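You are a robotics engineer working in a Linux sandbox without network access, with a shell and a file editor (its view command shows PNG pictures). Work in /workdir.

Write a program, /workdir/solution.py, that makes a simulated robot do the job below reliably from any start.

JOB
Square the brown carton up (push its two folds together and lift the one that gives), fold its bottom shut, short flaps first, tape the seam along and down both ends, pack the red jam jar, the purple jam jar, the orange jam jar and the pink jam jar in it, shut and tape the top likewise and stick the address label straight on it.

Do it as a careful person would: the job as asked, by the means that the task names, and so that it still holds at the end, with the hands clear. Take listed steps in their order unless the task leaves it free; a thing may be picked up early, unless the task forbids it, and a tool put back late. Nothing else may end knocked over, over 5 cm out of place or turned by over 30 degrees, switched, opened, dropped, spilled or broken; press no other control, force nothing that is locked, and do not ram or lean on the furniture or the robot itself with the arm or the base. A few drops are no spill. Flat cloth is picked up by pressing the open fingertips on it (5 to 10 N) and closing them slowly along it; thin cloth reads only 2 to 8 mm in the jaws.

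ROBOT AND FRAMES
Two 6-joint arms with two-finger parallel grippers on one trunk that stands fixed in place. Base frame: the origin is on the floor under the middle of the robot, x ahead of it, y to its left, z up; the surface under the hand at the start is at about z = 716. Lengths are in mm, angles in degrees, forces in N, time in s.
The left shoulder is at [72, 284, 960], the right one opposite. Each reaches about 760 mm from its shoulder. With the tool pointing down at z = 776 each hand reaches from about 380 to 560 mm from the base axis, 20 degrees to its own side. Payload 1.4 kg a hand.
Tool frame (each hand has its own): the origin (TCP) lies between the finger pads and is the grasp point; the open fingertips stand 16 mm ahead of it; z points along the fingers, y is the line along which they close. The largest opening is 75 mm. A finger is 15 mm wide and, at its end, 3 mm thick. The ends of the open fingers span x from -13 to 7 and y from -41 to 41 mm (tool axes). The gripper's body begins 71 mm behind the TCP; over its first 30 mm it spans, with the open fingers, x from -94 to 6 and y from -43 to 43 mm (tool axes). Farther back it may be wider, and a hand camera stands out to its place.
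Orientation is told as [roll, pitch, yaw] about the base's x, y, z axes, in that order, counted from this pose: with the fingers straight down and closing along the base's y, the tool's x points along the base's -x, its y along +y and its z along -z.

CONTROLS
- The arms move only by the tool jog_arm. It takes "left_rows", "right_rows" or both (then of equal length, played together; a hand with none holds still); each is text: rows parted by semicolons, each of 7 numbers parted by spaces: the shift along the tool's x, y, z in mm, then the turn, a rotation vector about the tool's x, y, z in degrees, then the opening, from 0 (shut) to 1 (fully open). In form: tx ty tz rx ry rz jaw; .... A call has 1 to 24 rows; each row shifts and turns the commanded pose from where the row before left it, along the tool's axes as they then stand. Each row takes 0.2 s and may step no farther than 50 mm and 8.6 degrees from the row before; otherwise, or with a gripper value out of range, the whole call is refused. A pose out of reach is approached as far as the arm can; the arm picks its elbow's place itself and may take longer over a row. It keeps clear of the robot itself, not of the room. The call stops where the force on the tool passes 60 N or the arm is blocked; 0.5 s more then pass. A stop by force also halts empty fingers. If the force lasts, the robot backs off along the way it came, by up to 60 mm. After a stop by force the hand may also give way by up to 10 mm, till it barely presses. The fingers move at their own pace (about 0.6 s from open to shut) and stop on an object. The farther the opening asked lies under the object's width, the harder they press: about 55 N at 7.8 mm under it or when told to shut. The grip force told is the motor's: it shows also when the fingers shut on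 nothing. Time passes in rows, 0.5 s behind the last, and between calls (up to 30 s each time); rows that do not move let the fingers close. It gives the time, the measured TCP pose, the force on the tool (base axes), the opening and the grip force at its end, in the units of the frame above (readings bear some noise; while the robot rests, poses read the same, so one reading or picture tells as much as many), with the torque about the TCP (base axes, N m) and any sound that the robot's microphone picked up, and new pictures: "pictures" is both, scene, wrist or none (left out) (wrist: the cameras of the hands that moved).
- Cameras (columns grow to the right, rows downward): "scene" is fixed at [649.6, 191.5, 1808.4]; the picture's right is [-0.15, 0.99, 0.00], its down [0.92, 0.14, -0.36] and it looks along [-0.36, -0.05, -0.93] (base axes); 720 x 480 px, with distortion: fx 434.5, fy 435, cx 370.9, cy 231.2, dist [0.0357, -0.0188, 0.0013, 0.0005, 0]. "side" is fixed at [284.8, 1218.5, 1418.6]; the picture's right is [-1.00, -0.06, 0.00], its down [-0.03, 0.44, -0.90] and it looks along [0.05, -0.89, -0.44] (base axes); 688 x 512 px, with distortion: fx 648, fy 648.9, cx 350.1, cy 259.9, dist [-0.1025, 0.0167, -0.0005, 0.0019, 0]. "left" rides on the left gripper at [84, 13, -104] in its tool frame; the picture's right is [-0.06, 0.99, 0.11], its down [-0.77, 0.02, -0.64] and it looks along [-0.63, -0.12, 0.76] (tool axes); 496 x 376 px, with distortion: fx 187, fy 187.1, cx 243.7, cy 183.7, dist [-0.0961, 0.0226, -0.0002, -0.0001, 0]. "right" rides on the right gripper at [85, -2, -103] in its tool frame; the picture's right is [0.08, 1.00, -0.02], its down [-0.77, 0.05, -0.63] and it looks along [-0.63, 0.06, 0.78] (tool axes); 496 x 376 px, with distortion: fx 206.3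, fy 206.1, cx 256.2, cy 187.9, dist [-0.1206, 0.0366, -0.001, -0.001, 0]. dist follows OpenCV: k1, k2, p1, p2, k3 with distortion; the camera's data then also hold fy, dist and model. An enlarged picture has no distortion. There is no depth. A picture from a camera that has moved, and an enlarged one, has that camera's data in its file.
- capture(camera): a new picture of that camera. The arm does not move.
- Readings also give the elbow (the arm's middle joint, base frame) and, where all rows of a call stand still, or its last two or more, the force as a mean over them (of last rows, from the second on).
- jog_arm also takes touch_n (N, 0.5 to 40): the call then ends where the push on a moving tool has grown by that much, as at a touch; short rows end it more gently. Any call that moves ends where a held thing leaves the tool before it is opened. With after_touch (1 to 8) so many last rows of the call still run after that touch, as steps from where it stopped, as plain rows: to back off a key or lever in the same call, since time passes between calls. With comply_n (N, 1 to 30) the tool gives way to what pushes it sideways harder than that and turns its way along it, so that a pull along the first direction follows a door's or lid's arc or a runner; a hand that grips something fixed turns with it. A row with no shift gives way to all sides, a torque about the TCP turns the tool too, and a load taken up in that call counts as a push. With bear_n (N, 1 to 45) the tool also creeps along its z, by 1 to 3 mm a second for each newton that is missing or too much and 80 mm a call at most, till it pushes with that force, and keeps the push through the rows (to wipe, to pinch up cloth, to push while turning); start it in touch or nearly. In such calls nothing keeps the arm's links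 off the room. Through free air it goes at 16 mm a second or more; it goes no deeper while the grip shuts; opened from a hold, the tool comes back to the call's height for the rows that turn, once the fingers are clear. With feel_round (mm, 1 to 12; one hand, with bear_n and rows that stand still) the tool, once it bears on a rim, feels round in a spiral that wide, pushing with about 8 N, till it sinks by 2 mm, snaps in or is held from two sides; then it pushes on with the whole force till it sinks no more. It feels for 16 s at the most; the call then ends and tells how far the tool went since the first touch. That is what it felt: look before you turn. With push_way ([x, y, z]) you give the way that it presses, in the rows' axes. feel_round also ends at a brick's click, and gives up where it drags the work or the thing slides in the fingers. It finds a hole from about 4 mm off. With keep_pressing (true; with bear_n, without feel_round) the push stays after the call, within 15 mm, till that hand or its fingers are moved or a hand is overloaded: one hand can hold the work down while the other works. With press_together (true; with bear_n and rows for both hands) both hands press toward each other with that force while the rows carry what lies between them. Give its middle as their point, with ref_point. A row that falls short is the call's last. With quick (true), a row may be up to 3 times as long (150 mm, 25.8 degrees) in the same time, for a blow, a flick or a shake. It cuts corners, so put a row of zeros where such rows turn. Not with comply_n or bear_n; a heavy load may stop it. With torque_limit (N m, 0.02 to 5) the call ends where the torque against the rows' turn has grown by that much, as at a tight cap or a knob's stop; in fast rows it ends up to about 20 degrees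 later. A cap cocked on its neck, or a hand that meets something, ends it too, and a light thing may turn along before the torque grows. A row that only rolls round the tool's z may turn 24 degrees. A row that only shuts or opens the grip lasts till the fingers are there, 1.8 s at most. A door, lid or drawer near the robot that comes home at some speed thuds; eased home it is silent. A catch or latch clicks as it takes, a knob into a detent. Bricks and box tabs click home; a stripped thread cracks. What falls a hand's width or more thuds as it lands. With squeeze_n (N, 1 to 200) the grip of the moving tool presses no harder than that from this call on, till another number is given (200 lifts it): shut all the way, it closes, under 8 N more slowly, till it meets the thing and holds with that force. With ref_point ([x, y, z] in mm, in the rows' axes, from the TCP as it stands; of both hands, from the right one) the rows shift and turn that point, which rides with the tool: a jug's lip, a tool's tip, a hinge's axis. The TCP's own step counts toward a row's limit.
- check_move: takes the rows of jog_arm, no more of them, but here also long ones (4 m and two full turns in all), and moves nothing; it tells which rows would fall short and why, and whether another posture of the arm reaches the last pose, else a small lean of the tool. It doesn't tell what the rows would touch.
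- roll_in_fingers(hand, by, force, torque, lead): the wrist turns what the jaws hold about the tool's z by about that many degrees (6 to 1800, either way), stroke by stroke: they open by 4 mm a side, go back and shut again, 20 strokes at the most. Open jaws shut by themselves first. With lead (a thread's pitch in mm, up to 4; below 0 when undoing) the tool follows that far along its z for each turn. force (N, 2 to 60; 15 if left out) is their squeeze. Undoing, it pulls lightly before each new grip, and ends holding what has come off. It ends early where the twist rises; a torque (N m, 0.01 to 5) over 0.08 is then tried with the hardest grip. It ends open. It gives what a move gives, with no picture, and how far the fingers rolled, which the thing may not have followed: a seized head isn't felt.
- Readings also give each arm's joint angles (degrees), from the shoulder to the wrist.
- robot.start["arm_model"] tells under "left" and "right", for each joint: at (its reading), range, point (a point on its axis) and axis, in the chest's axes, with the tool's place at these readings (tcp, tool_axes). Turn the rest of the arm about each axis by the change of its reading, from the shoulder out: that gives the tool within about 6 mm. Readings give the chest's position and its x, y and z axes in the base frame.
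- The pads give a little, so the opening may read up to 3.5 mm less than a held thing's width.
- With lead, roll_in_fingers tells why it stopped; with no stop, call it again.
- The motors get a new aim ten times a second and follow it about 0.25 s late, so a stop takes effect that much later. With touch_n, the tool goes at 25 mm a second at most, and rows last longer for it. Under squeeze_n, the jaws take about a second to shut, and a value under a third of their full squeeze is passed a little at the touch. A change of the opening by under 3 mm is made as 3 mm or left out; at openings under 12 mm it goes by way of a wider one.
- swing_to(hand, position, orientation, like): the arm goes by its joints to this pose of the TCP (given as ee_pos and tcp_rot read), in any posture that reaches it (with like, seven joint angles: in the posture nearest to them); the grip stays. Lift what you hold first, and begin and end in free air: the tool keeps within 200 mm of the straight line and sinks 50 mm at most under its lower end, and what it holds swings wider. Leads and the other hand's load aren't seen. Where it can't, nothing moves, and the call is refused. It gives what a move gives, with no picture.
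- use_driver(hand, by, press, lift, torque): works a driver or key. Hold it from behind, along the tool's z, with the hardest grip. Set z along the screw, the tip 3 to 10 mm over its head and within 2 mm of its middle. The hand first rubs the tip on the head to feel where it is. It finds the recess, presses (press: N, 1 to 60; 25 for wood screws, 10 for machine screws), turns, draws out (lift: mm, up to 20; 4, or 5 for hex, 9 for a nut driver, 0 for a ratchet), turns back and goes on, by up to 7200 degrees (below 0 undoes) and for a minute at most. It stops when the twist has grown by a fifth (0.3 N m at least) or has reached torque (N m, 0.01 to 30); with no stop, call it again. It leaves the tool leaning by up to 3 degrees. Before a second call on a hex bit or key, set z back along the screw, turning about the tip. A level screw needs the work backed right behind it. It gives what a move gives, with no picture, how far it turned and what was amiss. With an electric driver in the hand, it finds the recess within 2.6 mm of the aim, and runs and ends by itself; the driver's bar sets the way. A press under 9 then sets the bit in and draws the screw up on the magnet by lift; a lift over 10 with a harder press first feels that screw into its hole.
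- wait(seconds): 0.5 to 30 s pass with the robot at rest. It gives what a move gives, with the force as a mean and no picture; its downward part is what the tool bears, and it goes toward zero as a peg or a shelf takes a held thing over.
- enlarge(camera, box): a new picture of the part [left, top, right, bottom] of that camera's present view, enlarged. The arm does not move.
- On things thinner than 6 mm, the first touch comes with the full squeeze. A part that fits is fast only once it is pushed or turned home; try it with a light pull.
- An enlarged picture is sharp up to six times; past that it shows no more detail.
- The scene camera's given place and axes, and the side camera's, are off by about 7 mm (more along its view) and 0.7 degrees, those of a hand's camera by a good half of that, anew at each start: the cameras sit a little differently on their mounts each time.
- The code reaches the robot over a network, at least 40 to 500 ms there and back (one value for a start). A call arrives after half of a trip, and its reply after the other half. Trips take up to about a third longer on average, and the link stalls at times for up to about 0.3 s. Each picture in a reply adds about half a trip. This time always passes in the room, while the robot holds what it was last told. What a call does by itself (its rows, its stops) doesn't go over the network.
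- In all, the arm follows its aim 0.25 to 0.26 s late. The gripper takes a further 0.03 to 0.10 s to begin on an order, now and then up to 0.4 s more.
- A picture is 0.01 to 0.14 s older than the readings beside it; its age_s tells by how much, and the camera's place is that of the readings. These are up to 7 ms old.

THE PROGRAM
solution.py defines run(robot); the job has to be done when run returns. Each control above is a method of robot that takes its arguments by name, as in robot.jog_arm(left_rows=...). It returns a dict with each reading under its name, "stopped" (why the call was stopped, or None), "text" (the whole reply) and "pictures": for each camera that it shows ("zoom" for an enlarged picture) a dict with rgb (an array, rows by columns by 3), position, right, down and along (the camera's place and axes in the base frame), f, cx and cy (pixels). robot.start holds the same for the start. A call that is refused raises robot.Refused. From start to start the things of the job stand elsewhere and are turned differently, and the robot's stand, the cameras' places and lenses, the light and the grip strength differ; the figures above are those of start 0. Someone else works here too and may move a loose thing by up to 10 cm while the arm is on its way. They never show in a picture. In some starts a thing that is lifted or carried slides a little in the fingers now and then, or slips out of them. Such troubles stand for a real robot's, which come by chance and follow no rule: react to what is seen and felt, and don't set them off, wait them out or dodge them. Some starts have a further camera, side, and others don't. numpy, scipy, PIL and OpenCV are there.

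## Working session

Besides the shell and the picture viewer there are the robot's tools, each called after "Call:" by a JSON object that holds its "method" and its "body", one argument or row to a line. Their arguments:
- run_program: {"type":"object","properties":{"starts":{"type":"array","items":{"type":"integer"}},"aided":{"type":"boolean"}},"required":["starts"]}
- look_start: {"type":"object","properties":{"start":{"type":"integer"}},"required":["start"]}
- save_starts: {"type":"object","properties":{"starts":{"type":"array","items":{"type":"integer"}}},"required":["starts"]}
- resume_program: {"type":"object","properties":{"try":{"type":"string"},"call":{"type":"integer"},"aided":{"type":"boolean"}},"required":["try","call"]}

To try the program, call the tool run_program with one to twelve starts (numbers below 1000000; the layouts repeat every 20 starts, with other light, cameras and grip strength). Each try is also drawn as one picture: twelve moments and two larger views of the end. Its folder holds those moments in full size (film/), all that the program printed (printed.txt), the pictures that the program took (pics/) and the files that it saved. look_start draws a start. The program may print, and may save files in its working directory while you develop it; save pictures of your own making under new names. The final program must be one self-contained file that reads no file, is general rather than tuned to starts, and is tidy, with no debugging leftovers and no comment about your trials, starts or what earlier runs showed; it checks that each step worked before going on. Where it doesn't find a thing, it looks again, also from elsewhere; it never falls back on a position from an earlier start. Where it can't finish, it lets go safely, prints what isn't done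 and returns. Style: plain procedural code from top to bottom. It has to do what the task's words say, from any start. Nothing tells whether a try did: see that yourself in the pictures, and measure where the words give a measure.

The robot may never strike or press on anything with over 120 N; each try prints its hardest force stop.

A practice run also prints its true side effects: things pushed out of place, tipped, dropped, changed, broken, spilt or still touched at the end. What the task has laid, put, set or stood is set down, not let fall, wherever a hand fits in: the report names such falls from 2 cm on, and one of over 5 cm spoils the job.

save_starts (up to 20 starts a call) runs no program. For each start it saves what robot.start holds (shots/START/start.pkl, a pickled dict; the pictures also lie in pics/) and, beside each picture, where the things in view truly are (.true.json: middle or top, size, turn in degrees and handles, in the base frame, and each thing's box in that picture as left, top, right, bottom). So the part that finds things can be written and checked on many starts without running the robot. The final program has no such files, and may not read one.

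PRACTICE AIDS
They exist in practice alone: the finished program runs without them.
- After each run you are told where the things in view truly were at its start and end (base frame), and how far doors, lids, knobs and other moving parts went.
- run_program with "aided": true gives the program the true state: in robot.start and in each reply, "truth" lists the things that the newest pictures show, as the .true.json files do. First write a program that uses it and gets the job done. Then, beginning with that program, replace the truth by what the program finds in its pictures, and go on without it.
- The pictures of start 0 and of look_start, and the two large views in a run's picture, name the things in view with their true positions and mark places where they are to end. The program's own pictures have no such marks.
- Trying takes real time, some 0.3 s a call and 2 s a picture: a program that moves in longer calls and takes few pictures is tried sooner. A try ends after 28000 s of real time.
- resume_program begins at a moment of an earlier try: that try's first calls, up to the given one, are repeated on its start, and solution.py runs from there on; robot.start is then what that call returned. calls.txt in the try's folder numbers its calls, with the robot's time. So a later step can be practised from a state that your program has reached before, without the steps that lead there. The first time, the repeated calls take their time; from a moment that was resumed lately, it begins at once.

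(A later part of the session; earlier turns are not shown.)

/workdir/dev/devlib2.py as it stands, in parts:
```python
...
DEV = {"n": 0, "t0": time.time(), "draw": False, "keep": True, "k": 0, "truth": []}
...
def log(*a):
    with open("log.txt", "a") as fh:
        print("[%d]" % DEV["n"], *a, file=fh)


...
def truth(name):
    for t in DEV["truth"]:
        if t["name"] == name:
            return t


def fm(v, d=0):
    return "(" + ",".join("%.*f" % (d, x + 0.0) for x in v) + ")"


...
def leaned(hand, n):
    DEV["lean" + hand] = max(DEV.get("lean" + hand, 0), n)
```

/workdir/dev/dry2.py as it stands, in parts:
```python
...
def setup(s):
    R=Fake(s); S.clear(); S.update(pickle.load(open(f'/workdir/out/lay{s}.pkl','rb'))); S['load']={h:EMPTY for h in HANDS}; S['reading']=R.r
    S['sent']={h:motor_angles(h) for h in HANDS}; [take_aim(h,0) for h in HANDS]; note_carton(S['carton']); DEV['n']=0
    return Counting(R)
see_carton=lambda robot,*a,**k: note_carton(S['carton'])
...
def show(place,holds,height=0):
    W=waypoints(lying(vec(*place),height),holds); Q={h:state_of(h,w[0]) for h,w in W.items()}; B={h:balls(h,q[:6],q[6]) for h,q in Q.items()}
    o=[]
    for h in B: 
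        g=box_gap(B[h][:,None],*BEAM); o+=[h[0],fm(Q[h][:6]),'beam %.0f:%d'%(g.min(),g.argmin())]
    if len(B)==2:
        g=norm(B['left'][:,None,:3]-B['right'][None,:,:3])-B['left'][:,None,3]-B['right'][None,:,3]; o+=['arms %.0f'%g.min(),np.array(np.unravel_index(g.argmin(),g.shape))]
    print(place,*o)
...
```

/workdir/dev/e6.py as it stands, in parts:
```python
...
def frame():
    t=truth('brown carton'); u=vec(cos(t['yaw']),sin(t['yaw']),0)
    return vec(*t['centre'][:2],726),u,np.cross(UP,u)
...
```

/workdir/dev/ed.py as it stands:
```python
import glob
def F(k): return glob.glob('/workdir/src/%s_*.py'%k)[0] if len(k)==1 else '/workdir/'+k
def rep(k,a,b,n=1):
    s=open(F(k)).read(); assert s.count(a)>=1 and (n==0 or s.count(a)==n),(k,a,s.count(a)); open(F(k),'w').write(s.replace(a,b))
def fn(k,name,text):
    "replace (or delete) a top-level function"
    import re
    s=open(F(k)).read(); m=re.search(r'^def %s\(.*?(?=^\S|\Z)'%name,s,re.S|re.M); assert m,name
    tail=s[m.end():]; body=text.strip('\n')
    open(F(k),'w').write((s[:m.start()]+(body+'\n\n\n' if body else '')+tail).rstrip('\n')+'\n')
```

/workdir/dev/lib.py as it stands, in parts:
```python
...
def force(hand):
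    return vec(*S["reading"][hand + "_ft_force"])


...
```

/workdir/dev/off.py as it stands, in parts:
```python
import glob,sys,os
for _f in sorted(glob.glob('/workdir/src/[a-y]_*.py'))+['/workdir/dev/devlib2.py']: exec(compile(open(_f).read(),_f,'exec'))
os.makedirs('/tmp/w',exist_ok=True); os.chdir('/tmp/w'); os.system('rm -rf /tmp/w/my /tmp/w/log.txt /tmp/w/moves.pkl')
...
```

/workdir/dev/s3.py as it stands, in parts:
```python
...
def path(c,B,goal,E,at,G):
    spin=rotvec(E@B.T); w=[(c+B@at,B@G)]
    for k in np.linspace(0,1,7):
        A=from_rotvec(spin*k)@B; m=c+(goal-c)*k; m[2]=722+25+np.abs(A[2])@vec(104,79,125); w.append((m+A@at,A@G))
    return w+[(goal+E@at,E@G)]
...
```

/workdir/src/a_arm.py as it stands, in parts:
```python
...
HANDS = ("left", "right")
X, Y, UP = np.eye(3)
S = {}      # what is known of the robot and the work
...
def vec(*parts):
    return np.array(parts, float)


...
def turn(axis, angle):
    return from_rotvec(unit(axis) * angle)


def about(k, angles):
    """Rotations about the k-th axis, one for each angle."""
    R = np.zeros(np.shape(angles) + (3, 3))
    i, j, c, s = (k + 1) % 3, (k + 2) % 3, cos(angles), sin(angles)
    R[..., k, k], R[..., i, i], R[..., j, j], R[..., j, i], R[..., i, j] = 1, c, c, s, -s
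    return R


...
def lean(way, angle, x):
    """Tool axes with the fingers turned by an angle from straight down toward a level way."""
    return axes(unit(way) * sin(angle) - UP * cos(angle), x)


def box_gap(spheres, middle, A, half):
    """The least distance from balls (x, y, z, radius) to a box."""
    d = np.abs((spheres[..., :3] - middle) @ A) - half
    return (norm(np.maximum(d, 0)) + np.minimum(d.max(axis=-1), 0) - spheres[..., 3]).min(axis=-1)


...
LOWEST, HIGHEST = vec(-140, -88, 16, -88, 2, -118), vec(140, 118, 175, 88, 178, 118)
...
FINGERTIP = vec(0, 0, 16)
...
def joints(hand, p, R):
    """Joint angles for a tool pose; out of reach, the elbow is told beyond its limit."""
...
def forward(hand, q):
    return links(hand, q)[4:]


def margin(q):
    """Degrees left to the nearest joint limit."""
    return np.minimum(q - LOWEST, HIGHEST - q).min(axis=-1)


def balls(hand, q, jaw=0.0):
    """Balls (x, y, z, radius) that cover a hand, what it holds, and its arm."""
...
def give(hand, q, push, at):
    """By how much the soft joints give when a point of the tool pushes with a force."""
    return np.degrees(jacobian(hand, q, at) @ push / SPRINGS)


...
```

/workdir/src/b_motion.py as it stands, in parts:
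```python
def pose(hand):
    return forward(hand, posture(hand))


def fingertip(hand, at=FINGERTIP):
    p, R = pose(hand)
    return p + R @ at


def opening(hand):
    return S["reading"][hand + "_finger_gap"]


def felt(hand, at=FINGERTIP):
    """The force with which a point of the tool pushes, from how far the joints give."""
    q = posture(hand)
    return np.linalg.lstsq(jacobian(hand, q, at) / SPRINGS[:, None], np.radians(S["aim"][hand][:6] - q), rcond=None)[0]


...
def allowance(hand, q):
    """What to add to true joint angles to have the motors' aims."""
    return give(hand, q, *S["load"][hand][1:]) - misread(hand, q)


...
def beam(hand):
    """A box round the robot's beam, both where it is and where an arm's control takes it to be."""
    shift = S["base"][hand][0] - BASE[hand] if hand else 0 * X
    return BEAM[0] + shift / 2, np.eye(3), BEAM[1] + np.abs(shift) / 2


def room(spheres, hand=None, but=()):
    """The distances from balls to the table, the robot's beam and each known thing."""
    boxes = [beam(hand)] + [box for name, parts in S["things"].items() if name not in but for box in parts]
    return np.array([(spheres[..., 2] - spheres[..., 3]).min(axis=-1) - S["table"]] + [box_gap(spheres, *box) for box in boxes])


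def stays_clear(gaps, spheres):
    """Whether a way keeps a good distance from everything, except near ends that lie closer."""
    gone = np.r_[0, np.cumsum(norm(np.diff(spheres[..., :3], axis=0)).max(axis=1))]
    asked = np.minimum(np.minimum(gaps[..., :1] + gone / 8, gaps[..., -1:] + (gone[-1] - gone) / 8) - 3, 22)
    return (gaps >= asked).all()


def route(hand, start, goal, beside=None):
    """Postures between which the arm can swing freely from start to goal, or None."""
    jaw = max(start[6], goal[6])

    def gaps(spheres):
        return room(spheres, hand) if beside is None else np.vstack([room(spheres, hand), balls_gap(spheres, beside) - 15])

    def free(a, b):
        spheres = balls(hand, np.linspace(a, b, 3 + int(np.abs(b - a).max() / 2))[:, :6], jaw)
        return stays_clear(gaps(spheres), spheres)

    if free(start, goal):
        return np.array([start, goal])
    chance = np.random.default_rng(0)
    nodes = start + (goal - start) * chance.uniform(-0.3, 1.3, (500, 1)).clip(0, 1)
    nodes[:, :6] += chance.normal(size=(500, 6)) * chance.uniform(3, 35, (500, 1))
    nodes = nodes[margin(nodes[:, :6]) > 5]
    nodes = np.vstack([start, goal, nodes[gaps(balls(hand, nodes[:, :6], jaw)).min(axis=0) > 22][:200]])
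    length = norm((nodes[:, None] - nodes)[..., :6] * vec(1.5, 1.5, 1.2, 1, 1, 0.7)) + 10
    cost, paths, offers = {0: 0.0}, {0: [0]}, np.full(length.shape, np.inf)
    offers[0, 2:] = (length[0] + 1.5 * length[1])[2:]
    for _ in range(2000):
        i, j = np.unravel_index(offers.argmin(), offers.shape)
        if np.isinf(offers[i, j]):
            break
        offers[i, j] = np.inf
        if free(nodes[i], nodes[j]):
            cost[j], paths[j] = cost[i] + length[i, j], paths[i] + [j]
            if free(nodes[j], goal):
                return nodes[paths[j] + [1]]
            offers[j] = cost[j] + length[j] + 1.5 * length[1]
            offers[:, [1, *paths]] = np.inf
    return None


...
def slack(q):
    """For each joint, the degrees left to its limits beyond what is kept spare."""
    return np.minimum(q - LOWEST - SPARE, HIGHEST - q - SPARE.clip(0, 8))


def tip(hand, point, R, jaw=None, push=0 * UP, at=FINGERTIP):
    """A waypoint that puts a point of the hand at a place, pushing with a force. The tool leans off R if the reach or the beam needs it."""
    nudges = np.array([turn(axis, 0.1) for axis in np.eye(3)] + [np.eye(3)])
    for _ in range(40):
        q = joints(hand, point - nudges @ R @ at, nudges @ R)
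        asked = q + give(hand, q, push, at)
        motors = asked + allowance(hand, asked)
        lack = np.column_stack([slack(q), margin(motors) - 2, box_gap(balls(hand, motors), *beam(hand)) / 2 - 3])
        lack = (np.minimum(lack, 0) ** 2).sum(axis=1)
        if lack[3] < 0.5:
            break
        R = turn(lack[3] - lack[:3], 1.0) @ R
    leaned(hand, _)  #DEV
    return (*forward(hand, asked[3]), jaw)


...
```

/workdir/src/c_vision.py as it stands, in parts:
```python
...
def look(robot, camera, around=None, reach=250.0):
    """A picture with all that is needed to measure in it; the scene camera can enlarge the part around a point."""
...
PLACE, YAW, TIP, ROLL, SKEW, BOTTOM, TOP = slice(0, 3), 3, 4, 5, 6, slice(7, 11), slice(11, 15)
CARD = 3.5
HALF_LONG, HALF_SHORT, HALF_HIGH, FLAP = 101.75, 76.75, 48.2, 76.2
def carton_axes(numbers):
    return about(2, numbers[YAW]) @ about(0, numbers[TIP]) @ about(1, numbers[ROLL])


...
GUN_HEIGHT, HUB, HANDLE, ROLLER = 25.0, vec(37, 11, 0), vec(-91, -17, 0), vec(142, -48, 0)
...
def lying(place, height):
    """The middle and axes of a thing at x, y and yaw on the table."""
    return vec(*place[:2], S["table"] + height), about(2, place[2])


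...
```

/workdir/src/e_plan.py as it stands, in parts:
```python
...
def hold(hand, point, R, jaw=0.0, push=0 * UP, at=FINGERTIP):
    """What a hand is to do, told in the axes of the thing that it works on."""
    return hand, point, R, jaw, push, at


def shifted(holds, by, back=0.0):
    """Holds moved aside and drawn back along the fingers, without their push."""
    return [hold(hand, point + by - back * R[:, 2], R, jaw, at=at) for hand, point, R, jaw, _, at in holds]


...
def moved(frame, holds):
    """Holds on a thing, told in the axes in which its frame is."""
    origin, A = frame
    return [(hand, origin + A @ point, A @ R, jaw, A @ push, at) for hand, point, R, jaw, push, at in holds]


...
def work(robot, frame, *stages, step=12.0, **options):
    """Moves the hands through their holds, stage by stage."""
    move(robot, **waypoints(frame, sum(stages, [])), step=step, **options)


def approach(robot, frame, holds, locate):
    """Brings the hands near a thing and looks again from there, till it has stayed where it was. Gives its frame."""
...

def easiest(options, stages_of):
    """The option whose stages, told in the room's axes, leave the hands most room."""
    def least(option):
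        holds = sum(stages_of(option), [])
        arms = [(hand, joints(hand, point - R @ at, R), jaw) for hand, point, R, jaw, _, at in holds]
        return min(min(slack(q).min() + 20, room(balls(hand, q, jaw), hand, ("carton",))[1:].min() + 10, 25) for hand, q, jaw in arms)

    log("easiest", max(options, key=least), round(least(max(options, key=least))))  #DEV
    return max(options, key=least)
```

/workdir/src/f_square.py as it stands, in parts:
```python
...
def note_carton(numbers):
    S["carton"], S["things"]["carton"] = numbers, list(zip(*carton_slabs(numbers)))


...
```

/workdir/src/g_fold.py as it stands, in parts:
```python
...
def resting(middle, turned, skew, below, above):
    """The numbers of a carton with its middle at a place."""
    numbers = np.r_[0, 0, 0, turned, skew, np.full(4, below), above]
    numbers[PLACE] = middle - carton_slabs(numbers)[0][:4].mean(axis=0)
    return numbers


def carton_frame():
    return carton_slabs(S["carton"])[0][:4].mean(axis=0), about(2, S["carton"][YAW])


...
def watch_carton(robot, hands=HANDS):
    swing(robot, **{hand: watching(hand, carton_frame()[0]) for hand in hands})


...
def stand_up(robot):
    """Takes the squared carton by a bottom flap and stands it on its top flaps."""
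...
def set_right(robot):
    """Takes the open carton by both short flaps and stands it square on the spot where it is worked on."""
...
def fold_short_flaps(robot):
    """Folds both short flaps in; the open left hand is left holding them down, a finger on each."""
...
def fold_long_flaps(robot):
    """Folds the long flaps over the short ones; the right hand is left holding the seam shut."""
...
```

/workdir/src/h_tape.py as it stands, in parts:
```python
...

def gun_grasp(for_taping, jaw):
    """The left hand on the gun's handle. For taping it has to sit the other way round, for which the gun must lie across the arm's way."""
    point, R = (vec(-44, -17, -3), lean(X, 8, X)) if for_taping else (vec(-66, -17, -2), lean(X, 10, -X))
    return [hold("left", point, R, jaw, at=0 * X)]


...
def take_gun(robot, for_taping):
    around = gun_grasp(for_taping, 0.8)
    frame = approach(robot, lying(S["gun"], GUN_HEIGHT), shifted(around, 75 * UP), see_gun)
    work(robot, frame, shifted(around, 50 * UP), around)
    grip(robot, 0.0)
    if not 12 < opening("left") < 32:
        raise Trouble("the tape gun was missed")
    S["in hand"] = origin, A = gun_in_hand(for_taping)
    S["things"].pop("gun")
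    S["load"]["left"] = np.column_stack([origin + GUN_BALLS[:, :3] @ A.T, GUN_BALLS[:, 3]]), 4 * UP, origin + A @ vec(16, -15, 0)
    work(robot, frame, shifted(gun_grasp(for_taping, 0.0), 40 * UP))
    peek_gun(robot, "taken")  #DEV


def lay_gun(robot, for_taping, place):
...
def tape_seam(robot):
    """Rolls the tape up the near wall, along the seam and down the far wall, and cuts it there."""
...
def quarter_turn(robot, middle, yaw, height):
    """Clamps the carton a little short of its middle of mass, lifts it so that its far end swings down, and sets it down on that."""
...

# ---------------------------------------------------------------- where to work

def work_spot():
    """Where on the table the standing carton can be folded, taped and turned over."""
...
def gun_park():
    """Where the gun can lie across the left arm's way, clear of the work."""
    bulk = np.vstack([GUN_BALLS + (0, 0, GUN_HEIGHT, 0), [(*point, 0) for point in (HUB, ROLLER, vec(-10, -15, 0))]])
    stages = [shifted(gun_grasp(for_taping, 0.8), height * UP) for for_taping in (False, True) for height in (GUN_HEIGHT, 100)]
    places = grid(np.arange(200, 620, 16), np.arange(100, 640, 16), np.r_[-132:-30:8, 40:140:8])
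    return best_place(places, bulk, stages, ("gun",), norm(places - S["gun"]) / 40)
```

```bash
cd /workdir && python3 - <<'E'
import sys; sys.path.insert(0,'dev')
from ed import *
rep('h','''# ---------------------------------------------------------------- where to work
''','''def tumbled(quarters, place):
    """The numbers of the carton with its taped bottom up, facing away from the robot, or down."""
    turned = ((place[2], -90, 0), (place[2] + 90, 0, -90), (place[2], 90, 0))[quarters]
    return resting(lying(place, (ON_FLAPS, HALF_LONG + CARD / 2, ON_BOTTOM)[quarters])[0], turned, 90, 90, np.zeros(4))


def turn_over(robot):
    quarters = 0
    note_carton(tumbled(0, (*carton_frame()[0][:2], S["carton"][YAW])))
    for _ in range(5):
        watch_carton(robot)
        see_carton(robot, np.r_[20, 20, 0, 10, np.zeros(7), np.full(4, 3)], HANDS)
        if quarters == 2:
            return
        middle = carton_frame()[0] + 12 * carton_axes(S["carton"])[:, 1]
        quarter_turn(robot, middle, S["carton"][YAW] - 90 * quarters, (103.5, 62)[quarters])
        quarters += 1
        note_carton(tumbled(quarters, S["spot"]))


# ---------------------------------------------------------------- where to work
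''')
open('dev/devlib2.py','a').write('''

def peek_gun(robot, tag, frame=None):
    o = []
    if DEV.get("peek", True) and "truth" in robot.start:
        look(robot, "left")
        t = truth("red tape gun")
        if t: o = ["gun", fm(t["centre"]), "y%.0f t%.0f" % (t["yaw"], t["tilt"])]
        if t and len(S["load"]["left"][0]):
            p, R = pose("left"); o += ["in hand", fm(S["in hand"][1].T @ (R.T @ (t["centre"] - p) - S["in hand"][0]))]
    if frame is not None:
        at = S["in hand"][0] + S["in hand"][1] @ (ROLLER - 2.5 * Y)
        o += ["roller", fm((fingertip("left", at) - frame[0]) @ frame[1]), "F", fm(felt("left", at) @ frame[1]), "R", fm((fingertip("right") - frame[0]) @ frame[1])]
    log("@", tag, *o, "g%.1f" % opening("left"), S["heard"][-4:])
''')
E
cat > dev/d2.py <<'E'


def part2(robot):
    S["spot"], m = work_spot()
    log("spot", fm(S["spot"]), round(m))
    stand_up(robot)
    set_right(robot)


def part3(robot):
    S["things"]["zone"] = [(*lying(S["spot"] - (0, 0, 6), 100), vec(125, 100, 100))]
    S["park"], m = gun_park()
    S["things"].pop("zone")
    take_gun(robot, False)
    lay_gun(robot, False, S["park"])


def part4(robot):
    fold_short_flaps(robot)
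    fold_long_flaps(robot)


def part5(robot):
    take_gun(robot, True)
    tape_seam(robot)
    lay_gun(robot, True, S["park"])
E
cat >> dev/dry2.py <<'E'
E
python3 - <<'E'
s=open('/workdir/dev/dry2.py').read()
s=s.replace("LOG=[]","exec(open('/workdir/dev/d2.py').read())\nsee_gun=lambda robot: lying(S['gun'],GUN_HEIGHT)\npeek_gun=peek\n_op=opening\nopening=lambda h: max(_op(h),20)\nLOG=[]")
open('/workdir/dev/dry2.py','w').write(s)
E
(python3 dev/dry2.py "square_up(robot);part2(robot);part3(robot);part4(robot);part5(robot);turn_over(robot)" "range(10)" > /tmp/o1 2>&1 & python3 dev/dry2.py "square_up(robot);part2(robot);part3(robot);part4(robot);part5(robot);turn_over(robot)" "range(10,20)" > /tmp/o2 2>&1; wait); cat /tmp/o1 /tmp/o2
```

```text
0 17s [0]flat goal (470,-60,-75) 22 [24]spot (400,-20,36) 18 [24]easiest ((52, -1), -12) 25 [34]easiest (52, 1) 25 [34]easiest (44, 1) 25 [39]~lean r 10 [41]~lean l 8 [42]~lean l 39 [42]!! BEAM left 7 / 10 -52 [43]!! BEAM left 0 / 2 -16 [44]~lean l 25 [44]!! BEAM left 2 / 7 -50 [45]!! BEAM left 0 / 22 -1 [54]~lean r 9 [56]!! ARMS 16 / 19 -4 [57]!! ARMS 0 / 31 -2 [74]!! ARMS 13 / 33 -1 [91]~lean l 18 [91]!! BEAM left 22 / 24 -8 [92]!! BEAM left 0 / 33 -7 [98]~lean l 22 [98]!! BEAM left 23 / 24 -9 [99]!! BEAM left 0 / 34 -9
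1 18s [0]flat goal (470,-30,-95) 11 [23]spot (410,-20,24) 28 [23]easiest ((52, -1), -12) 25 [26]!! BEAM right 4 / 10 -15 [33]easiest (52, 1) 25 [33]easiest (52, 1) 25 [55]!! ARMS 16 / 19 -4 [56]!! ARMS 0 / 31 -1 [73]!! ARMS 14 / 34 -1 [90]~lean l 8 [90]!! BEAM left 12 / 23 -6 [97]~lean l 16 [97]!! BEAM left 12 / 23 -6
2 20s [0]flat goal (520,70,-70) 16 [18]~lean r 23 [19]~lean r 23 [20]~lean r 20 [23]~lean r 20 [26]spot (430,10,28) 16 [26]easiest ((52, -1), -12) 25 [36]easiest (52, 1) 25 [36]easiest (52, 1) 25 [56]~lean r 8 [58]!! ARMS 16 / 19 -6 [59]!! ARMS 0 / 31 -3 [76]!! ARMS 15 / 36 -1
3 14s [0]flat goal (440,-70,-70) 13 [17]~lean r 10 [18]~lean r 10 [24]spot (400,-20,32) 21 [24]easiest ((52, -1), -12) 25 [34]easiest (52, 1) 25 [34]easiest (52, -1) 25 [39]~lean r 9 [42]~lean l 16 [42]!! BEAM left 5 / 9 -2 [44]~lean l 12 [44]!! BEAM left 3 / 5 -2 TROUBLE no free way for the arm [('part3', 15), ('lay_gun', 39), ('reach', 39)]
4 16s [0]flat goal (470,-30,-75) 30 [17]~lean r 8 [18]~lean r 8 [24]spot (400,0,28) 28 [24]easiest ((52, -1), -12) 25 [34]easiest (52, 1) 25 [34]easiest (52, 1) 25 [42]!! BEAM left 4 / 9 -1 [43]!! BEAM left 0 / 2 -1 [44]!! BEAM left 4 / 5 -5 [45]!! BEAM left 0 / 12 -5 [56]!! ARMS 16 / 19 -4 [57]!! ARMS 0 / 31 -1 [74]!! ARMS 14 / 34 -1 [91]~lean l 20 [91]!! BEAM left 19 / 23 -2 [92]!! BEAM left 0 / 33 0 [98]~lean l 26 [98]!! BEAM left 21 / 23 -1 [99]!! BEAM left 0 / 34 -1
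5 17s [0]flat goal (500,160,-90) 7 [23]spot (420,70,28) 24 [23]easiest ((52, -1), -12) 25 [33]easiest (52, 1) 25 [33]easiest (52, 1) 25 [55]!! ARMS 16 / 19 -3 [56]!! ARMS 0 / 31 -1 [74]!! ARMS 16 / 38 0 [91]~lean l 11 [91]!! BEAM left 14 / 22 -15 [98]~lean l 18 [98]!! BEAM left 15 / 22 -15 [99]!! BEAM left 1 / 34 -7
6 16s [0]flat goal (470,110,-85) 13 [23]spot (410,0,24) 29 [23]easiest ((52, -1), -12) 25 [33]easiest (52, 1) 25 [33]easiest (52, 1) 25 [55]!! ARMS 16 / 19 -4 [56]!! ARMS 0 / 31 -1 [74]!! ARMS 14 / 35 -1 [92]~lean l 9 [92]!! BEAM left 12 / 23 -4 [99]~lean l 17 [99]!! BEAM left 12 / 23 -4
7 16s [0]flat goal (480,-30,-95) 13 [23]spot (410,-10,24) 30 [23]easiest ((52, -1), -12) 25 [26]!! BEAM right 3 / 10 -4 [33]easiest (52, 1) 25 [33]easiest (52, 1) 25 [56]!! ARMS 16 / 19 -4 [57]!! ARMS 0 / 31 -1 [74]!! ARMS 14 / 35 -1 [91]~lean l 13 [91]!! BEAM left 15 / 23 -5 [98]~lean l 20 [98]!! BEAM left 16 / 23 -4 [99]!! BEAM left 0 / 34 -2
8 16s [0]flat goal (480,60,-95) 18 [21]spot (400,30,28) 29 [21]easiest ((52, -1), -12) 25 [31]easiest (52, 1) 25 [31]easiest (52, 1) 25 [53]!! ARMS 16 / 19 -4 [54]!! ARMS 0 / 31 -1 [72]!! ARMS 15 / 36 -1 [89]~lean l 13 [89]!! BEAM left 13 / 23 -1 [96]~lean l 17 [96]!! BEAM left 13 / 23 -3
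9 17s [0]flat goal (480,80,-95) 8 [22]spot (420,30,28) 28 [22]easiest ((52, -1), -12) 25 [24]!! BEAM right 11 / 12 1 [25]!! BEAM right 2 / 10 -8 [32]easiest (52, 1) 25 [32]easiest (52, 1) 25 [54]!! ARMS 16 / 19 -4 [55]!! ARMS 0 / 31 -2 [72]!! ARMS 15 / 36 0 [89]~lean l 9 [89]!! BEAM left 11 / 23 -8 [96]~lean l 17 [96]!! BEAM left 11 / 23 -10
10 21s [0]flat goal (510,190,-80) 4 [17]~lean r 19 [20]~lean r 18 [23]spot (390,140,32) 16 [23]easiest ((52, -1), 0) 25 [33]easiest (52, 1) 25 [33]easiest (52, 1) 25 [55]!! ARMS 15 / 19 -2 [56]!! ARMS 0 / 31 -1 [74]!! ARMS 13 / 40 0 [82]~lean l 12 [90]~lean l 19 [94]~lean l 9 [97]~lean l 23
11 14s [0]flat goal (460,-80,-75) 14 [17]~lean r 9 [18]~lean r 9 [24]spot (380,-50,36) 15 [24]easiest ((52, -1), -12) 25 [34]easiest (52, 1) 25 [34]easiest (36, -1) 25 [39]~lean r 10 [54]~lean r 11 [56]!! ARMS 16 / 19 -5 [57]!! ARMS 0 / 32 -3 [75]!! ARMS 12 / 31 -3 [83]~lean r 8 [92]~lean l 14 [99]~lean l 18
12 19s [0]flat goal (470,-70,-85) 12 [24]spot (410,-30,24) 27 [24]easiest ((52, -1), -12) 25 [27]!! BEAM right 2 / 10 -2 [34]easiest (52, 1) 25 [34]easiest (52, 1) 25 [56]!! ARMS 16 / 19 -4 [57]!! ARMS 0 / 31 -1 [74]!! ARMS 14 / 34 0 [91]~lean l 11 [98]~lean l 18 [98]!! BEAM left 11 / 23 0
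13 15s [0]flat goal (440,130,-85) -8 [16]~lean l 8 [23]spot (390,30,36) 23 [23]easiest ((60, -1), -12) 25 [26]!! BEAM right 5 / 10 -4 [33]easiest (52, 1) 25 [33]easiest (52, 1) 25 [41]~lean l 15 [43]~lean l 12 [55]!! ARMS 16 / 19 -4 [56]!! ARMS 0 / 31 -2 [73]!! ARMS 14 / 35 1 [90]~lean l 24 [97]~lean l 39 [97]!! BEAM left 11 / 26 -52
14 16s [0]flat goal (480,-10,-100) 13 [11]!! BEAM left 19 / 20 1 [14]!! BEAM left 1 / 30 1 [23]spot (430,0,28) 19 [23]easiest ((52, -1), -12) 25 [25]!! BEAM right 14 / 15 -1 [26]!! BEAM right 3 / 10 -15 [33]easiest (52, 1) 25 [33]easiest (52, 1) 25 [53]~lean r 8 [55]!! ARMS 16 / 19 -5 [56]!! ARMS 0 / 31 -3 [73]!! ARMS 15 / 36 0 [90]!! BEAM left 10 / 23 -3 [97]~lean l 10 [97]!! BEAM left 11 / 23 -5
15 14s [0]flat goal (490,40,-95) 28 [23]spot (430,-40,28) 16 [23]easiest ((52, -1), -12) 25 [33]easiest (52, 1) 25 [33]easiest (52, 1) 25 [38]~lean r 8 [53]~lean r 8 [55]!! ARMS 16 / 19 -6 [56]!! ARMS 0 / 31 -3 [73]!! ARMS 14 / 35 -1 [97]!! BEAM left 9 / 24 0
16 15s [0]flat goal (470,-10,-95) 14 [23]spot (420,-40,28) 20 [23]easiest ((52, -1), -12) 25 [25]!! BEAM right 13 / 14 -1 [26]!! BEAM right 3 / 10 -19 [33]easiest (52, 1) 25 [33]easiest (52, 1) 25 [38]~lean r 8 [55]!! ARMS 16 / 19 -5 [56]!! ARMS 0 / 31 -3 [73]!! ARMS 13 / 33 -1 [97]~lean l 16
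17 16s [0]flat goal (460,-20,-85) 6 [24]spot (410,-30,24) 28 [24]easiest ((52, -1), -12) 25 [27]!! BEAM right 3 / 10 -5 [34]easiest (52, 1) 25 [34]easiest (52, 1) 25 [56]!! ARMS 16 / 19 -5 [57]!! ARMS 0 / 31 -2 [75]!! ARMS 14 / 34 -1 [93]~lean l 11 [93]!! BEAM left 15 / 23 -4 [100]~lean l 19 [100]!! BEAM left 19 / 23 -3 [101]!! BEAM left 0 / 34 -1
18 16s [0]flat goal (460,90,-95) -3 [22]spot (400,20,28) 28 [22]easiest ((60, -1), -12) 25 [25]!! BEAM right 4 / 10 -3 [32]easiest (52, 1) 25 [32]easiest (52, 1) 25 [54]!! ARMS 16 / 19 -4 [55]!! ARMS 0 / 31 -2 [72]!! ARMS 15 / 36 0 [89]~lean l 19 [96]~lean l 24
19 8s [0]flat goal (480,170,-95) 6 [5]!! ARMS 25 / 33 2 [7]!! ARMS 2 / 21 3 [23]spot (430,80,28) 18 [23]easiest ((52, -1), -12) 25 TROUBLE no free way for the arm [('part2', 6), ('stand_up', 59)]
```

```bash
cd /workdir && python3 - <<'E'
import sys; sys.path.insert(0,'dev')
from ed import *
fn('b','tip','''
def tip(hand, point, R, jaw=None, push=0 * UP, at=FINGERTIP):
    """A waypoint that puts a point of the hand at a place, pushing with a force. The tool leans off R if the reach or the beam needs it."""
    def postures(R):
        q = joints(hand, point - R @ at, R)
        return q, q + give(hand, q, push, at)

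    def wanted(R):
        q, asked = postures(R)
        return np.column_stack([slack(q), margin(asked + allowance(hand, asked)) - 2, off_beam(hand, asked) - 2])

    DEV["hand"] = hand  #DEV
    return (*forward(hand, postures(leaned_off(R, wanted))[1]), jaw)
''')
fn('b','state_of','''
def off_beam(hand, q):
    return box_gap(balls(hand, q + allowance(hand, q)), *beam(hand)) / 2 - 1


def leaned_off(R, wanted):
    """Tool axes near R at which nothing that is wanted is below zero."""
    nudges = np.array([about(k, angle) for k, angle in ((0, 0.1), (1, 0.1), (2, 0.1), (2, 0))])
    for _ in range(40):
        lack = (np.minimum(wanted(nudges @ R), 0) ** 2).sum(axis=1)
        if lack[3] < 0.5:
            break
        R = turn(lack[3] - lack[:3], 1.0) @ R
    leaned(DEV["hand"], _)  #DEV
    return R


def state_of(hand, way):
    """Joint angles and opening for a waypoint (position, axes, opening); an opening of None stays as it is."""
    def solved(R):
        return np.clip(joints(hand, way[0] + (way[1] - R) @ FINGERTIP, R), LOWEST - 4, HIGHEST + 4)

    DEV["hand"] = hand  #DEV
    return np.r_[solved(leaned_off(way[1], lambda R: off_beam(hand, solved(R))[:, None])), S["aim"][hand][6] if way[2] is None else way[2]]
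''')
rep('b','def stays_clear(gaps, spheres):','def stays_clear(gaps, spheres, distance=22):')
rep('b','- 3, 22)','- 3, distance)')
rep('b','def route(hand, start, goal, beside=None):','def route(hand, start, goal, beside=None, distance=22):')
rep('b','return stays_clear(gaps(spheres), spheres)','return stays_clear(gaps(spheres), spheres, distance)')
rep('b','''    nodes = nodes[margin(nodes[:, :6]) > 5]
''','''    p, R = forward(hand, np.array([start, goal])[:, :6])
    nodes[:8, :6] = np.vstack([joints(hand, p + UP * rise, R) for rise in (40, 80, 130, 200)])
    nodes = nodes[margin(nodes[:, :6]) > 5]
''')
rep('b','.min(axis=0) > 22][:200]','.min(axis=0) > distance][:200]')
rep('b','''range(2000):''','''range(1200):''')
rep('b','''            offers[:, [1, *paths]] = np.inf
    return None''','''            offers[:, [1, *paths]] = np.inf
    return route(hand, start, goal, beside, distance - 12) if distance > 0 else None''')
fn('h','gun_grasp','''
def gun_grasp(for_taping, jaw, askew=0.0):
    """The left hand on the gun's handle. For taping it has to sit the other way round, for which the gun must lie across the arm's way."""
    point, R = (vec(-44, -17, -3), lean(X, 8, X)) if for_taping else (vec(-44, -17, 6), lean(X, 2, -X))
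    return [hold("left", point, about(2, askew) @ R, jaw, at=0 * X)]
''')
rep('h','''    around = gun_grasp(for_taping, 0.8)
    frame = approach(robot, lying(S["gun"], GUN_HEIGHT), shifted(around, 75 * UP), see_gun)
''','''    frame = lying(S["gun"], GUN_HEIGHT)
    askew = easiest((0, -10, 10, -20, 20, -30, 30, -40, 40), lambda askew: [moved(frame, gun_grasp(for_taping, 1.0, askew))], 16)
    around = gun_grasp(for_taping, 1.0, askew)
    frame = approach(robot, frame, shifted(around, 75 * UP), see_gun)
''')
rep('h','''    work(robot, frame, shifted(gun_grasp(for_taping, 0.0), 40 * UP))
    peek_gun(robot, "taken")''','''    work(robot, frame, shifted(gun_grasp(for_taping, 0.0, askew), 40 * UP))
    peek_gun(robot, "taken")''')
rep('e','def easiest(options, stages_of):','def easiest(options, stages_of, enough=25):')
rep('e','+ 10, 25) for','+ 10, enough) for')
rep('e','"""The option whose stages, told in the room\'s axes, leave the hands most room."""','"""The first option whose stages, told in the room\'s axes, leave the hands enough room, or else most."""')
E
cat > /tmp/a.py <<'E'
__name__='x'; exec(open('/workdir/dev/dry2.py').read())
setup(6)
for pl in ((400,-20,36),(410,0,24),(430,0,28),(420,70,28),(390,140,32),(450,0,16)):
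  o=[]
  for h,ks,zs in (('left',(-30,-20,-10),(110,145,195)),('left',(55,65,75),(85,125,195)),('right',(-66,-56),(110,145,195)),('right',(-8,2,12),(85,125,195))):
    for k in ks:
      R=about(1,k)@(lean(-Y,47,-X) if h=='left' else lean(Y,45,-X)); m=[]
      for z in zs:
        (hh,p,RR,_,_,at),=moved(lying(vec(*pl),z),[hold(h,vec(-30 if zs[0]>100 or z>190 else 0,78.5 if h=='left' else -78.5,0),R)])
        q=joints(h,p-RR@at,RR); m.append((slack(q).min(),box_gap(balls(h,q),*beam(h))))
      o.append('%s%d:%.0f/%.0f'%(h[0],k,*np.min(m,axis=0)))
  print(pl,*o)
E
python3 /tmp/a.py; cut -c1-200 runs/051_start8/printed.txt
```

```text
(400, -20, 36) l-30:12/-31 l-20:13/-25 l-10:15/-8 l55:13/66 l65:3/62 l75:-15/58 r-66:7/72 r-56:11/71 r-8:-12/45 r2:-35/31 r12:-46/30
(410, 0, 24) l-30:11/-5 l-20:16/2 l-10:20/14 l55:13/59 l65:7/54 l75:2/46 r-66:19/73 r-56:21/74 r-8:11/56 r2:-4/47 r12:-25/30
(430, 0, 28) l-30:14/8 l-20:18/15 l-10:22/27 l55:13/60 l65:7/55 l75:1/49 r-66:15/71 r-56:17/72 r-8:-2/46 r2:-28/31 r12:-41/30
(420, 70, 28) l-30:5/-2 l-20:11/5 l-10:16/17 l55:15/58 l65:11/51 l75:-3/43 r-66:24/70 r-56:25/71 r-8:5/45 r2:-22/32 r12:-36/30
(390, 140, 32) l-30:-5/-37 l-20:1/-28 l-10:8/-9 l55:12/59 l65:2/52 l75:-8/45 r-66:30/68 r-56:30/69 r-8:-17/36 r2:-26/31 r12:-35/30
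(450, 0, 16) l-30:24/50 l-20:30/58 l-10:37/69 l55:6/45 l65:-11/36 l75:-31/18 r-66:27/72 r-56:27/73 r-8:18/56 r2:1/46 r12:-26/30
   !! BEAM call 158 left 10 / 22 0
162 k0 jaw0.0 e(5,-6)(4,-1) | c 0(-22,-3)(-16,-11) | l 9 | t 78 tilt-3 z895 F6.0 | d 90(-32,15)(-26,-11) | f 90(425,-7,830)az43
   !! BEAM call 165 left 10 / 22 -19
169 k1 jaw0.0 e(3,1)(-3,1) | c 0(-15,-38)(-5,-35) | l 45 | t 95 tilt-3 z880 F8.2 | d 90(-33,-49)(-1,-37) | f 90(408,-15,776)az44
   !! BEAM call 172 left 7 / 22 -37
   [172] left hand out of reach, approached as far as the arm can: row 9 (row 9: the arm would meet the robot's body; short by 9.0 mm and 0
   !! BEAM call 173 left 0 / 15 -32
176 k2 jaw0.0 e(1,-3)(-5,-2) | c -0(24,-68)(24,-56) | l 0 | t 0 tilt-0 z776 F0.4 | d 8(-11,-137)(23,-128) | f -0(418,-26,776)az49
```

```bash
cd /workdir && for r in 045 046 047 048 049 050; do echo "### $r"; grep -h -E "RL, RR = turn|RL,RR=|def flip|def quarter|jaw=" runs/${r}_start8/solution.py | grep -v "def tip\|def sph\|def ball" | cut -c1-170; grep -v "!!" runs/${r}_start8/printed.txt | cut -c1-190 | head -7; done
```

```text
### 045
[157 435s/41s] clamped box(445,1,850) az47 t1 | bbf=90 fbf=90 rbf=90 btf=11 bw=88 rw=92  L(327,35,765) F(8,-11,-6) g22 R(463,-89,772) F(-5,3,0) g0
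[158 437s/45s] lifted box(447,25,879) az46 t16 | bbf=90 fbf=90 rbf=90 btf=11 bw=88 rw=92  L(326,45,804) F(5,-5,3) g22 R(462,-86,829) F(-5,2,1) g0
[160 440s/51s] lifted box(449,31,896) az34 t32 | bbf=90 fbf=90 rbf=90 btf=10 bw=88 rw=92  L(323,55,835) F(1,-7,7) g22 R(448,-92,879) F(-5,2,2) g0
[162 442s/57s] lifted box(453,23,898) az25 t37 | bbf=90 fbf=90 rbf=90 btf=4 bw=88 rw=92  L(313,59,856) F(-2,-7,12) g22 R(417,-104,922) F(-2,2,1) g0
[164 445s/64s] down box(486,67,890) az49 t35 | bbf=90 fbf=90 rbf=90 btf=5 ftf=2 bw=88 rw=92  L(351,68,864) F(6,-8,1) g22 R(489,-68,902) F(-6,4,-1) g0
[166 449s/72s] down box(542,100,874) az54 t17 | bbf=90 fbf=90 rbf=90 btf=6 bw=88 rw=92  L(410,101,823) F(6,-6,1) g22 R(548,-30,844) F(-5,5,1) g0
[168 453s/81s] free box(530,79,850) az46 t0 | bbf=90 fbf=90 lbf=90 rbf=90 bw=88 rw=92  L(394,141,926) F(0,-2,4) g22 R(556,-60,940) F(-1,-1,1) g0
### 046
[158 437s/11s] clamped box(439,-0,850) az39 t0 | bbf=90 fbf=90 lbf=90 rbf=90 btf=9 ftf=3 bw=88 rw=92  L(353,33,779) F(5,-10,-6) g0 R(452,-88,772) F(-3,3,0) g0
[159 439s/15s] lifted box(454,22,879) az42 t23 | bbf=90 fbf=90 lbf=90 rbf=90 btf=9 ftf=3 bw=88 rw=92  L(351,35,831) F(4,-7,-2) g0 R(450,-87,829) F(-3,3,1) g0
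[161 442s/19s] lifted box(451,26,888) az49 t51 | bbf=90 fbf=90 rbf=90 btf=9 ftf=3 bw=88 rw=92  L(339,25,881) F(4,-7,-2) g0 R(440,-94,878) F(-3,2,2) g0
[163 444s/24s] lifted box(430,-3,842) az29 t75 | bbf=90 fbf=90 lbf=90 rbf=90 btf=7 ftf=9 bw=88 rw=92  L(327,11,926) F(4,-7,-2) g0 R(421,-105,918) F(-3,2,2) g0
[165 447s/29s] down box(490,38,834) az34 t48 | bbf=90 lbf=90 rbf=90 btf=9 ftf=14 bw=88 lw=92 rw=92  L(388,46,920) F(4,-7,-4) g0 R(473,-60,906) F(-3,3,-1) g0
[167 451s/35s] down box(528,83,776) az19 t0 | bbf=90 fbf=90 lbf=90 rbf=90 ftf=7 bw=88 lw=92  L(452,81,883) F(2,-3,-4) g0 R(517,-8,853) F(-1,1,-0) g0
[169 455s/41s] free box(502,123,776) az29 t0 | bbf=90 fbf=90 lbf=90 ftf=6 bw=88 lw=92  L(400,133,947) F(1,-1,-1) g0 R(557,-59,942) F(-1,-2,1) g0
### 047
[158 437s/11s] clamped tips(-42,80,-65)(-41,-77,-72) box(438,1,850) az39 t0 | bbf=90 fbf=90 lbf=90 rbf=90 btf=9 bw=88 rw=92  L(356,37,786) F(5,-10,-5) g0 R(455,-84,778) F(-3,4,0) g0
[159 439s/15s] lifted tips(-39,79,-65)(-44,-78,-70) box(454,17,880) az41 t22 | bbf=90 fbf=90 lbf=90 rbf=90 btf=9 bw=88 rw=92  L(356,39,836) F(4,-7,-2) g0 R(452,-85,829) F(-4,4,2) g0
[160 441s/18s] lifted tips(-36,79,-65)(-49,-77,-70) box(456,24,890) az49 t52 | bbf=90 fbf=90 lbf=90 rbf=90 btf=9 bw=88 rw=92  L(349,33,886) F(4,-7,-2) g0 R(445,-90,879) F(-3,3,2) g0
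[161 443s/20s] lifted tips(46,-75,-77)(55,77,-75) box(435,7,848) az11 t76 | bbf=90 fbf=90 lbf=90 rbf=90 btf=8 ftf=6 bw=88 lw=92 rw=92  L(344,25,919) F(3,-6,-1) g0 R(436,-97,910) F(-3,4,1) g0
[162 444s/23s] lifted tips(56,-67,-102)(58,78,-83) box(401,-22,844) az32 t41 | bbf=90 fbf=90 lbf=90 rbf=90 btf=7 ftf=12 bw=88 lw=92 rw=92  L(346,21,959) F(3,-4,-1) g0 R(435,-94,943) F(-2,3,2
[163 446s/26s] lifted tips(-1,-54,-149)(-3,68,-139) box(413,4,781) az36 t4 | bbf=90 fbf=90 lbf=90 rbf=90 ftf=2 bw=88 lw=92 rw=92  L(386,40,933) F(2,-4,-2) g0 R(457,-59,915) F(-2,2,0) g0
[164 449s/29s] lifted tips(30,-45,-124)(25,59,-126) box(421,8,776) az37 t0 | bbf=90 fbf=90 lbf=90 rbf=90 ftf=2 bw=88 lw=92 rw=92  L(418,63,900) F(2,-3,-2) g0 R(477,-24,902) F(1,2,-3) g0
### 048
free (435,2,850) (-1,105,-9)(-0.7,-4.5,-3.5) lean45 (1,-106,-10)(0.2,0.5,-1.0) lean43
clamp (435,2,850) (-0,79,-7)(-0.9,-9.8,-3.6) lean45 (-0,-83,-16)(-0.8,5.1,0.9) lean43
lift (436,3,879) (0,79,-7)(-0.1,-5.3,-0.4) lean46 (-0,-81,-14)(-0.8,4.6,1.5) lean43
f5.0 (436,3,879) (0,79,-7)(-0.1,-5.2,-0.4) lean46 (-0,-81,-14)(-0.8,4.6,1.6) lean43
f4.0 (436,2,881) (0,79,-8)(-0.5,-5.0,-0.7) lean44 (-0,-81,-14)(0.4,4.1,0.9) lean44
f3.0 (435,3,880) (0,80,-8)(-0.5,-4.5,-0.9) lean45 (0,-81,-14)(0.2,2.8,1.0) lean44
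f2.5 (435,2,879) (0,79,-8)(-0.4,-4.0,-0.8) lean45 (0,-82,-14)(-0.2,2.4,1.3) lean43
### 049
[158 438s/14s] clamped tips(-40,82,-64)(-36,-82,-72) box(435,-2,850) az40 t0 | bbf=90 fbf=90 lbf=90 rbf=90 btf=9 bw=88 rw=92  L(352,36,786) F(5,-9,-3) g0 R(459,-87,778) F(-5,5,0) g0
[159 440s/18s] lifted tips(-36,82,-65)(-44,-83,-71) box(449,20,880) az46 t24 | bbf=90 fbf=90 lbf=90 rbf=90 btf=8 bw=88 rw=92  L(350,37,836) F(5,-8,-1) g0 R(459,-86,832) F(-6,4,1) g0
[160 442s/22s] lifted tips(32,-80,-61)(47,73,-98) box(441,36,844) az-31 t89 | bbf=90 fbf=90 lbf=90 rbf=90 btf=15 ftf=3 bw=88 lw=92 rw=92  L(346,30,889) F(4,-7,-2) g0 R(448,-90,880) F(-5,3,1)
[161 444s/25s] lifted tips(32,-78,-59)(51,69,-106) box(419,28,856) az5 t77 | bbf=90 fbf=90 lbf=90 rbf=90 btf=16 ftf=3 bw=88 lw=92 rw=92  L(340,23,922) F(5,-8,-2) g0 R(438,-96,908) F(-4,3,2) 
[162 446s/28s] lifted tips(38,-75,-55)(42,61,-123) box(362,-3,861) az35 t41 | bbf=90 fbf=90 lbf=90 rbf=90 btf=19 ftf=3 bw=88 lw=92 rw=92  L(340,23,956) F(4,-6,-1) g0 R(437,-94,943) F(-4,3,2)
[163 448s/32s] lifted tips(9,-56,-128)(-21,62,-148) box(381,29,800) az51 t22 | bbf=90 fbf=90 lbf=90 rbf=90 btf=4 ftf=3 bw=88 lw=92 rw=92  L(383,39,940) F(1,-1,-2) g0 R(455,-58,915) F(-1,-0,1
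[164 450s/34s] lifted tips(46,-9,-115)(20,112,-107) box(388,29,776) az49 t0 | bbf=90 fbf=90 lbf=90 rbf=90 btf=4 bw=88 lw=92 rw=92  L(412,69,891) F(1,-3,-1) g0 R(486,-30,883) F(-1,-1,0) g0
### 050
def quarter_turn(robot, pivot, az, height, goal, jaw, tell):
        e=rng.uniform(-8,8,3); e2=rng.uniform(-8,8,3); jaw=(0,.5,.5)[i//4]
162 k0 jaw0.0 e(5,-6)(4,-1) | c 0(-11,-10)(-12,-10) | l 0 | t -0 tilt-0 | d 0(-11,60)(-31,4) | f 0(429,31,850)az43
169 k0 jaw0.0 e(3,1)(-3,1) | c 0(-17,-9)(-17,-3) | l 0 | t 0 tilt-0 | d 0(-30,63)(-46,5) | f -0(437,49,850)az40
176 k0 jaw0.0 e(1,-3)(-4,-2) | c 1(-17,-16)(-20,-10) | l 0 | t 0 tilt0 | d -0(-58,77)(-93,2) | f 0(472,71,849)az43
183 k0 jaw0.0 e(-6,4)(-3,8) | c -0(-25,-2)(-27,4) | l -0 | t -0 tilt-1 | d -0(-82,62)(-103,11) | f -0(479,91,848)az41
190 k0 jaw0.5 e(8,1)(-6,8) | c 0(-20,-2)(-16,0) | l -0 | t -0 tilt-1 | d -0(-116,79)(-161,11) | f 0(509,121,848)az45
197 k0 jaw0.5 e(-4,2)(4,7) | c 0(-23,-11)(-18,1) | l -0 | t -0 tilt-2 | d -4(-143,75)(-178,17) | f -0(546,124,848)az37
204 k0 jaw0.5 e(-6,-1)(-4,6) | c 1(-29,-1)(-24,-1) | l -0 | t -0 tilt-2 | d -4(-178,66)(-217,17) | f -0(551,162,848)az40
```

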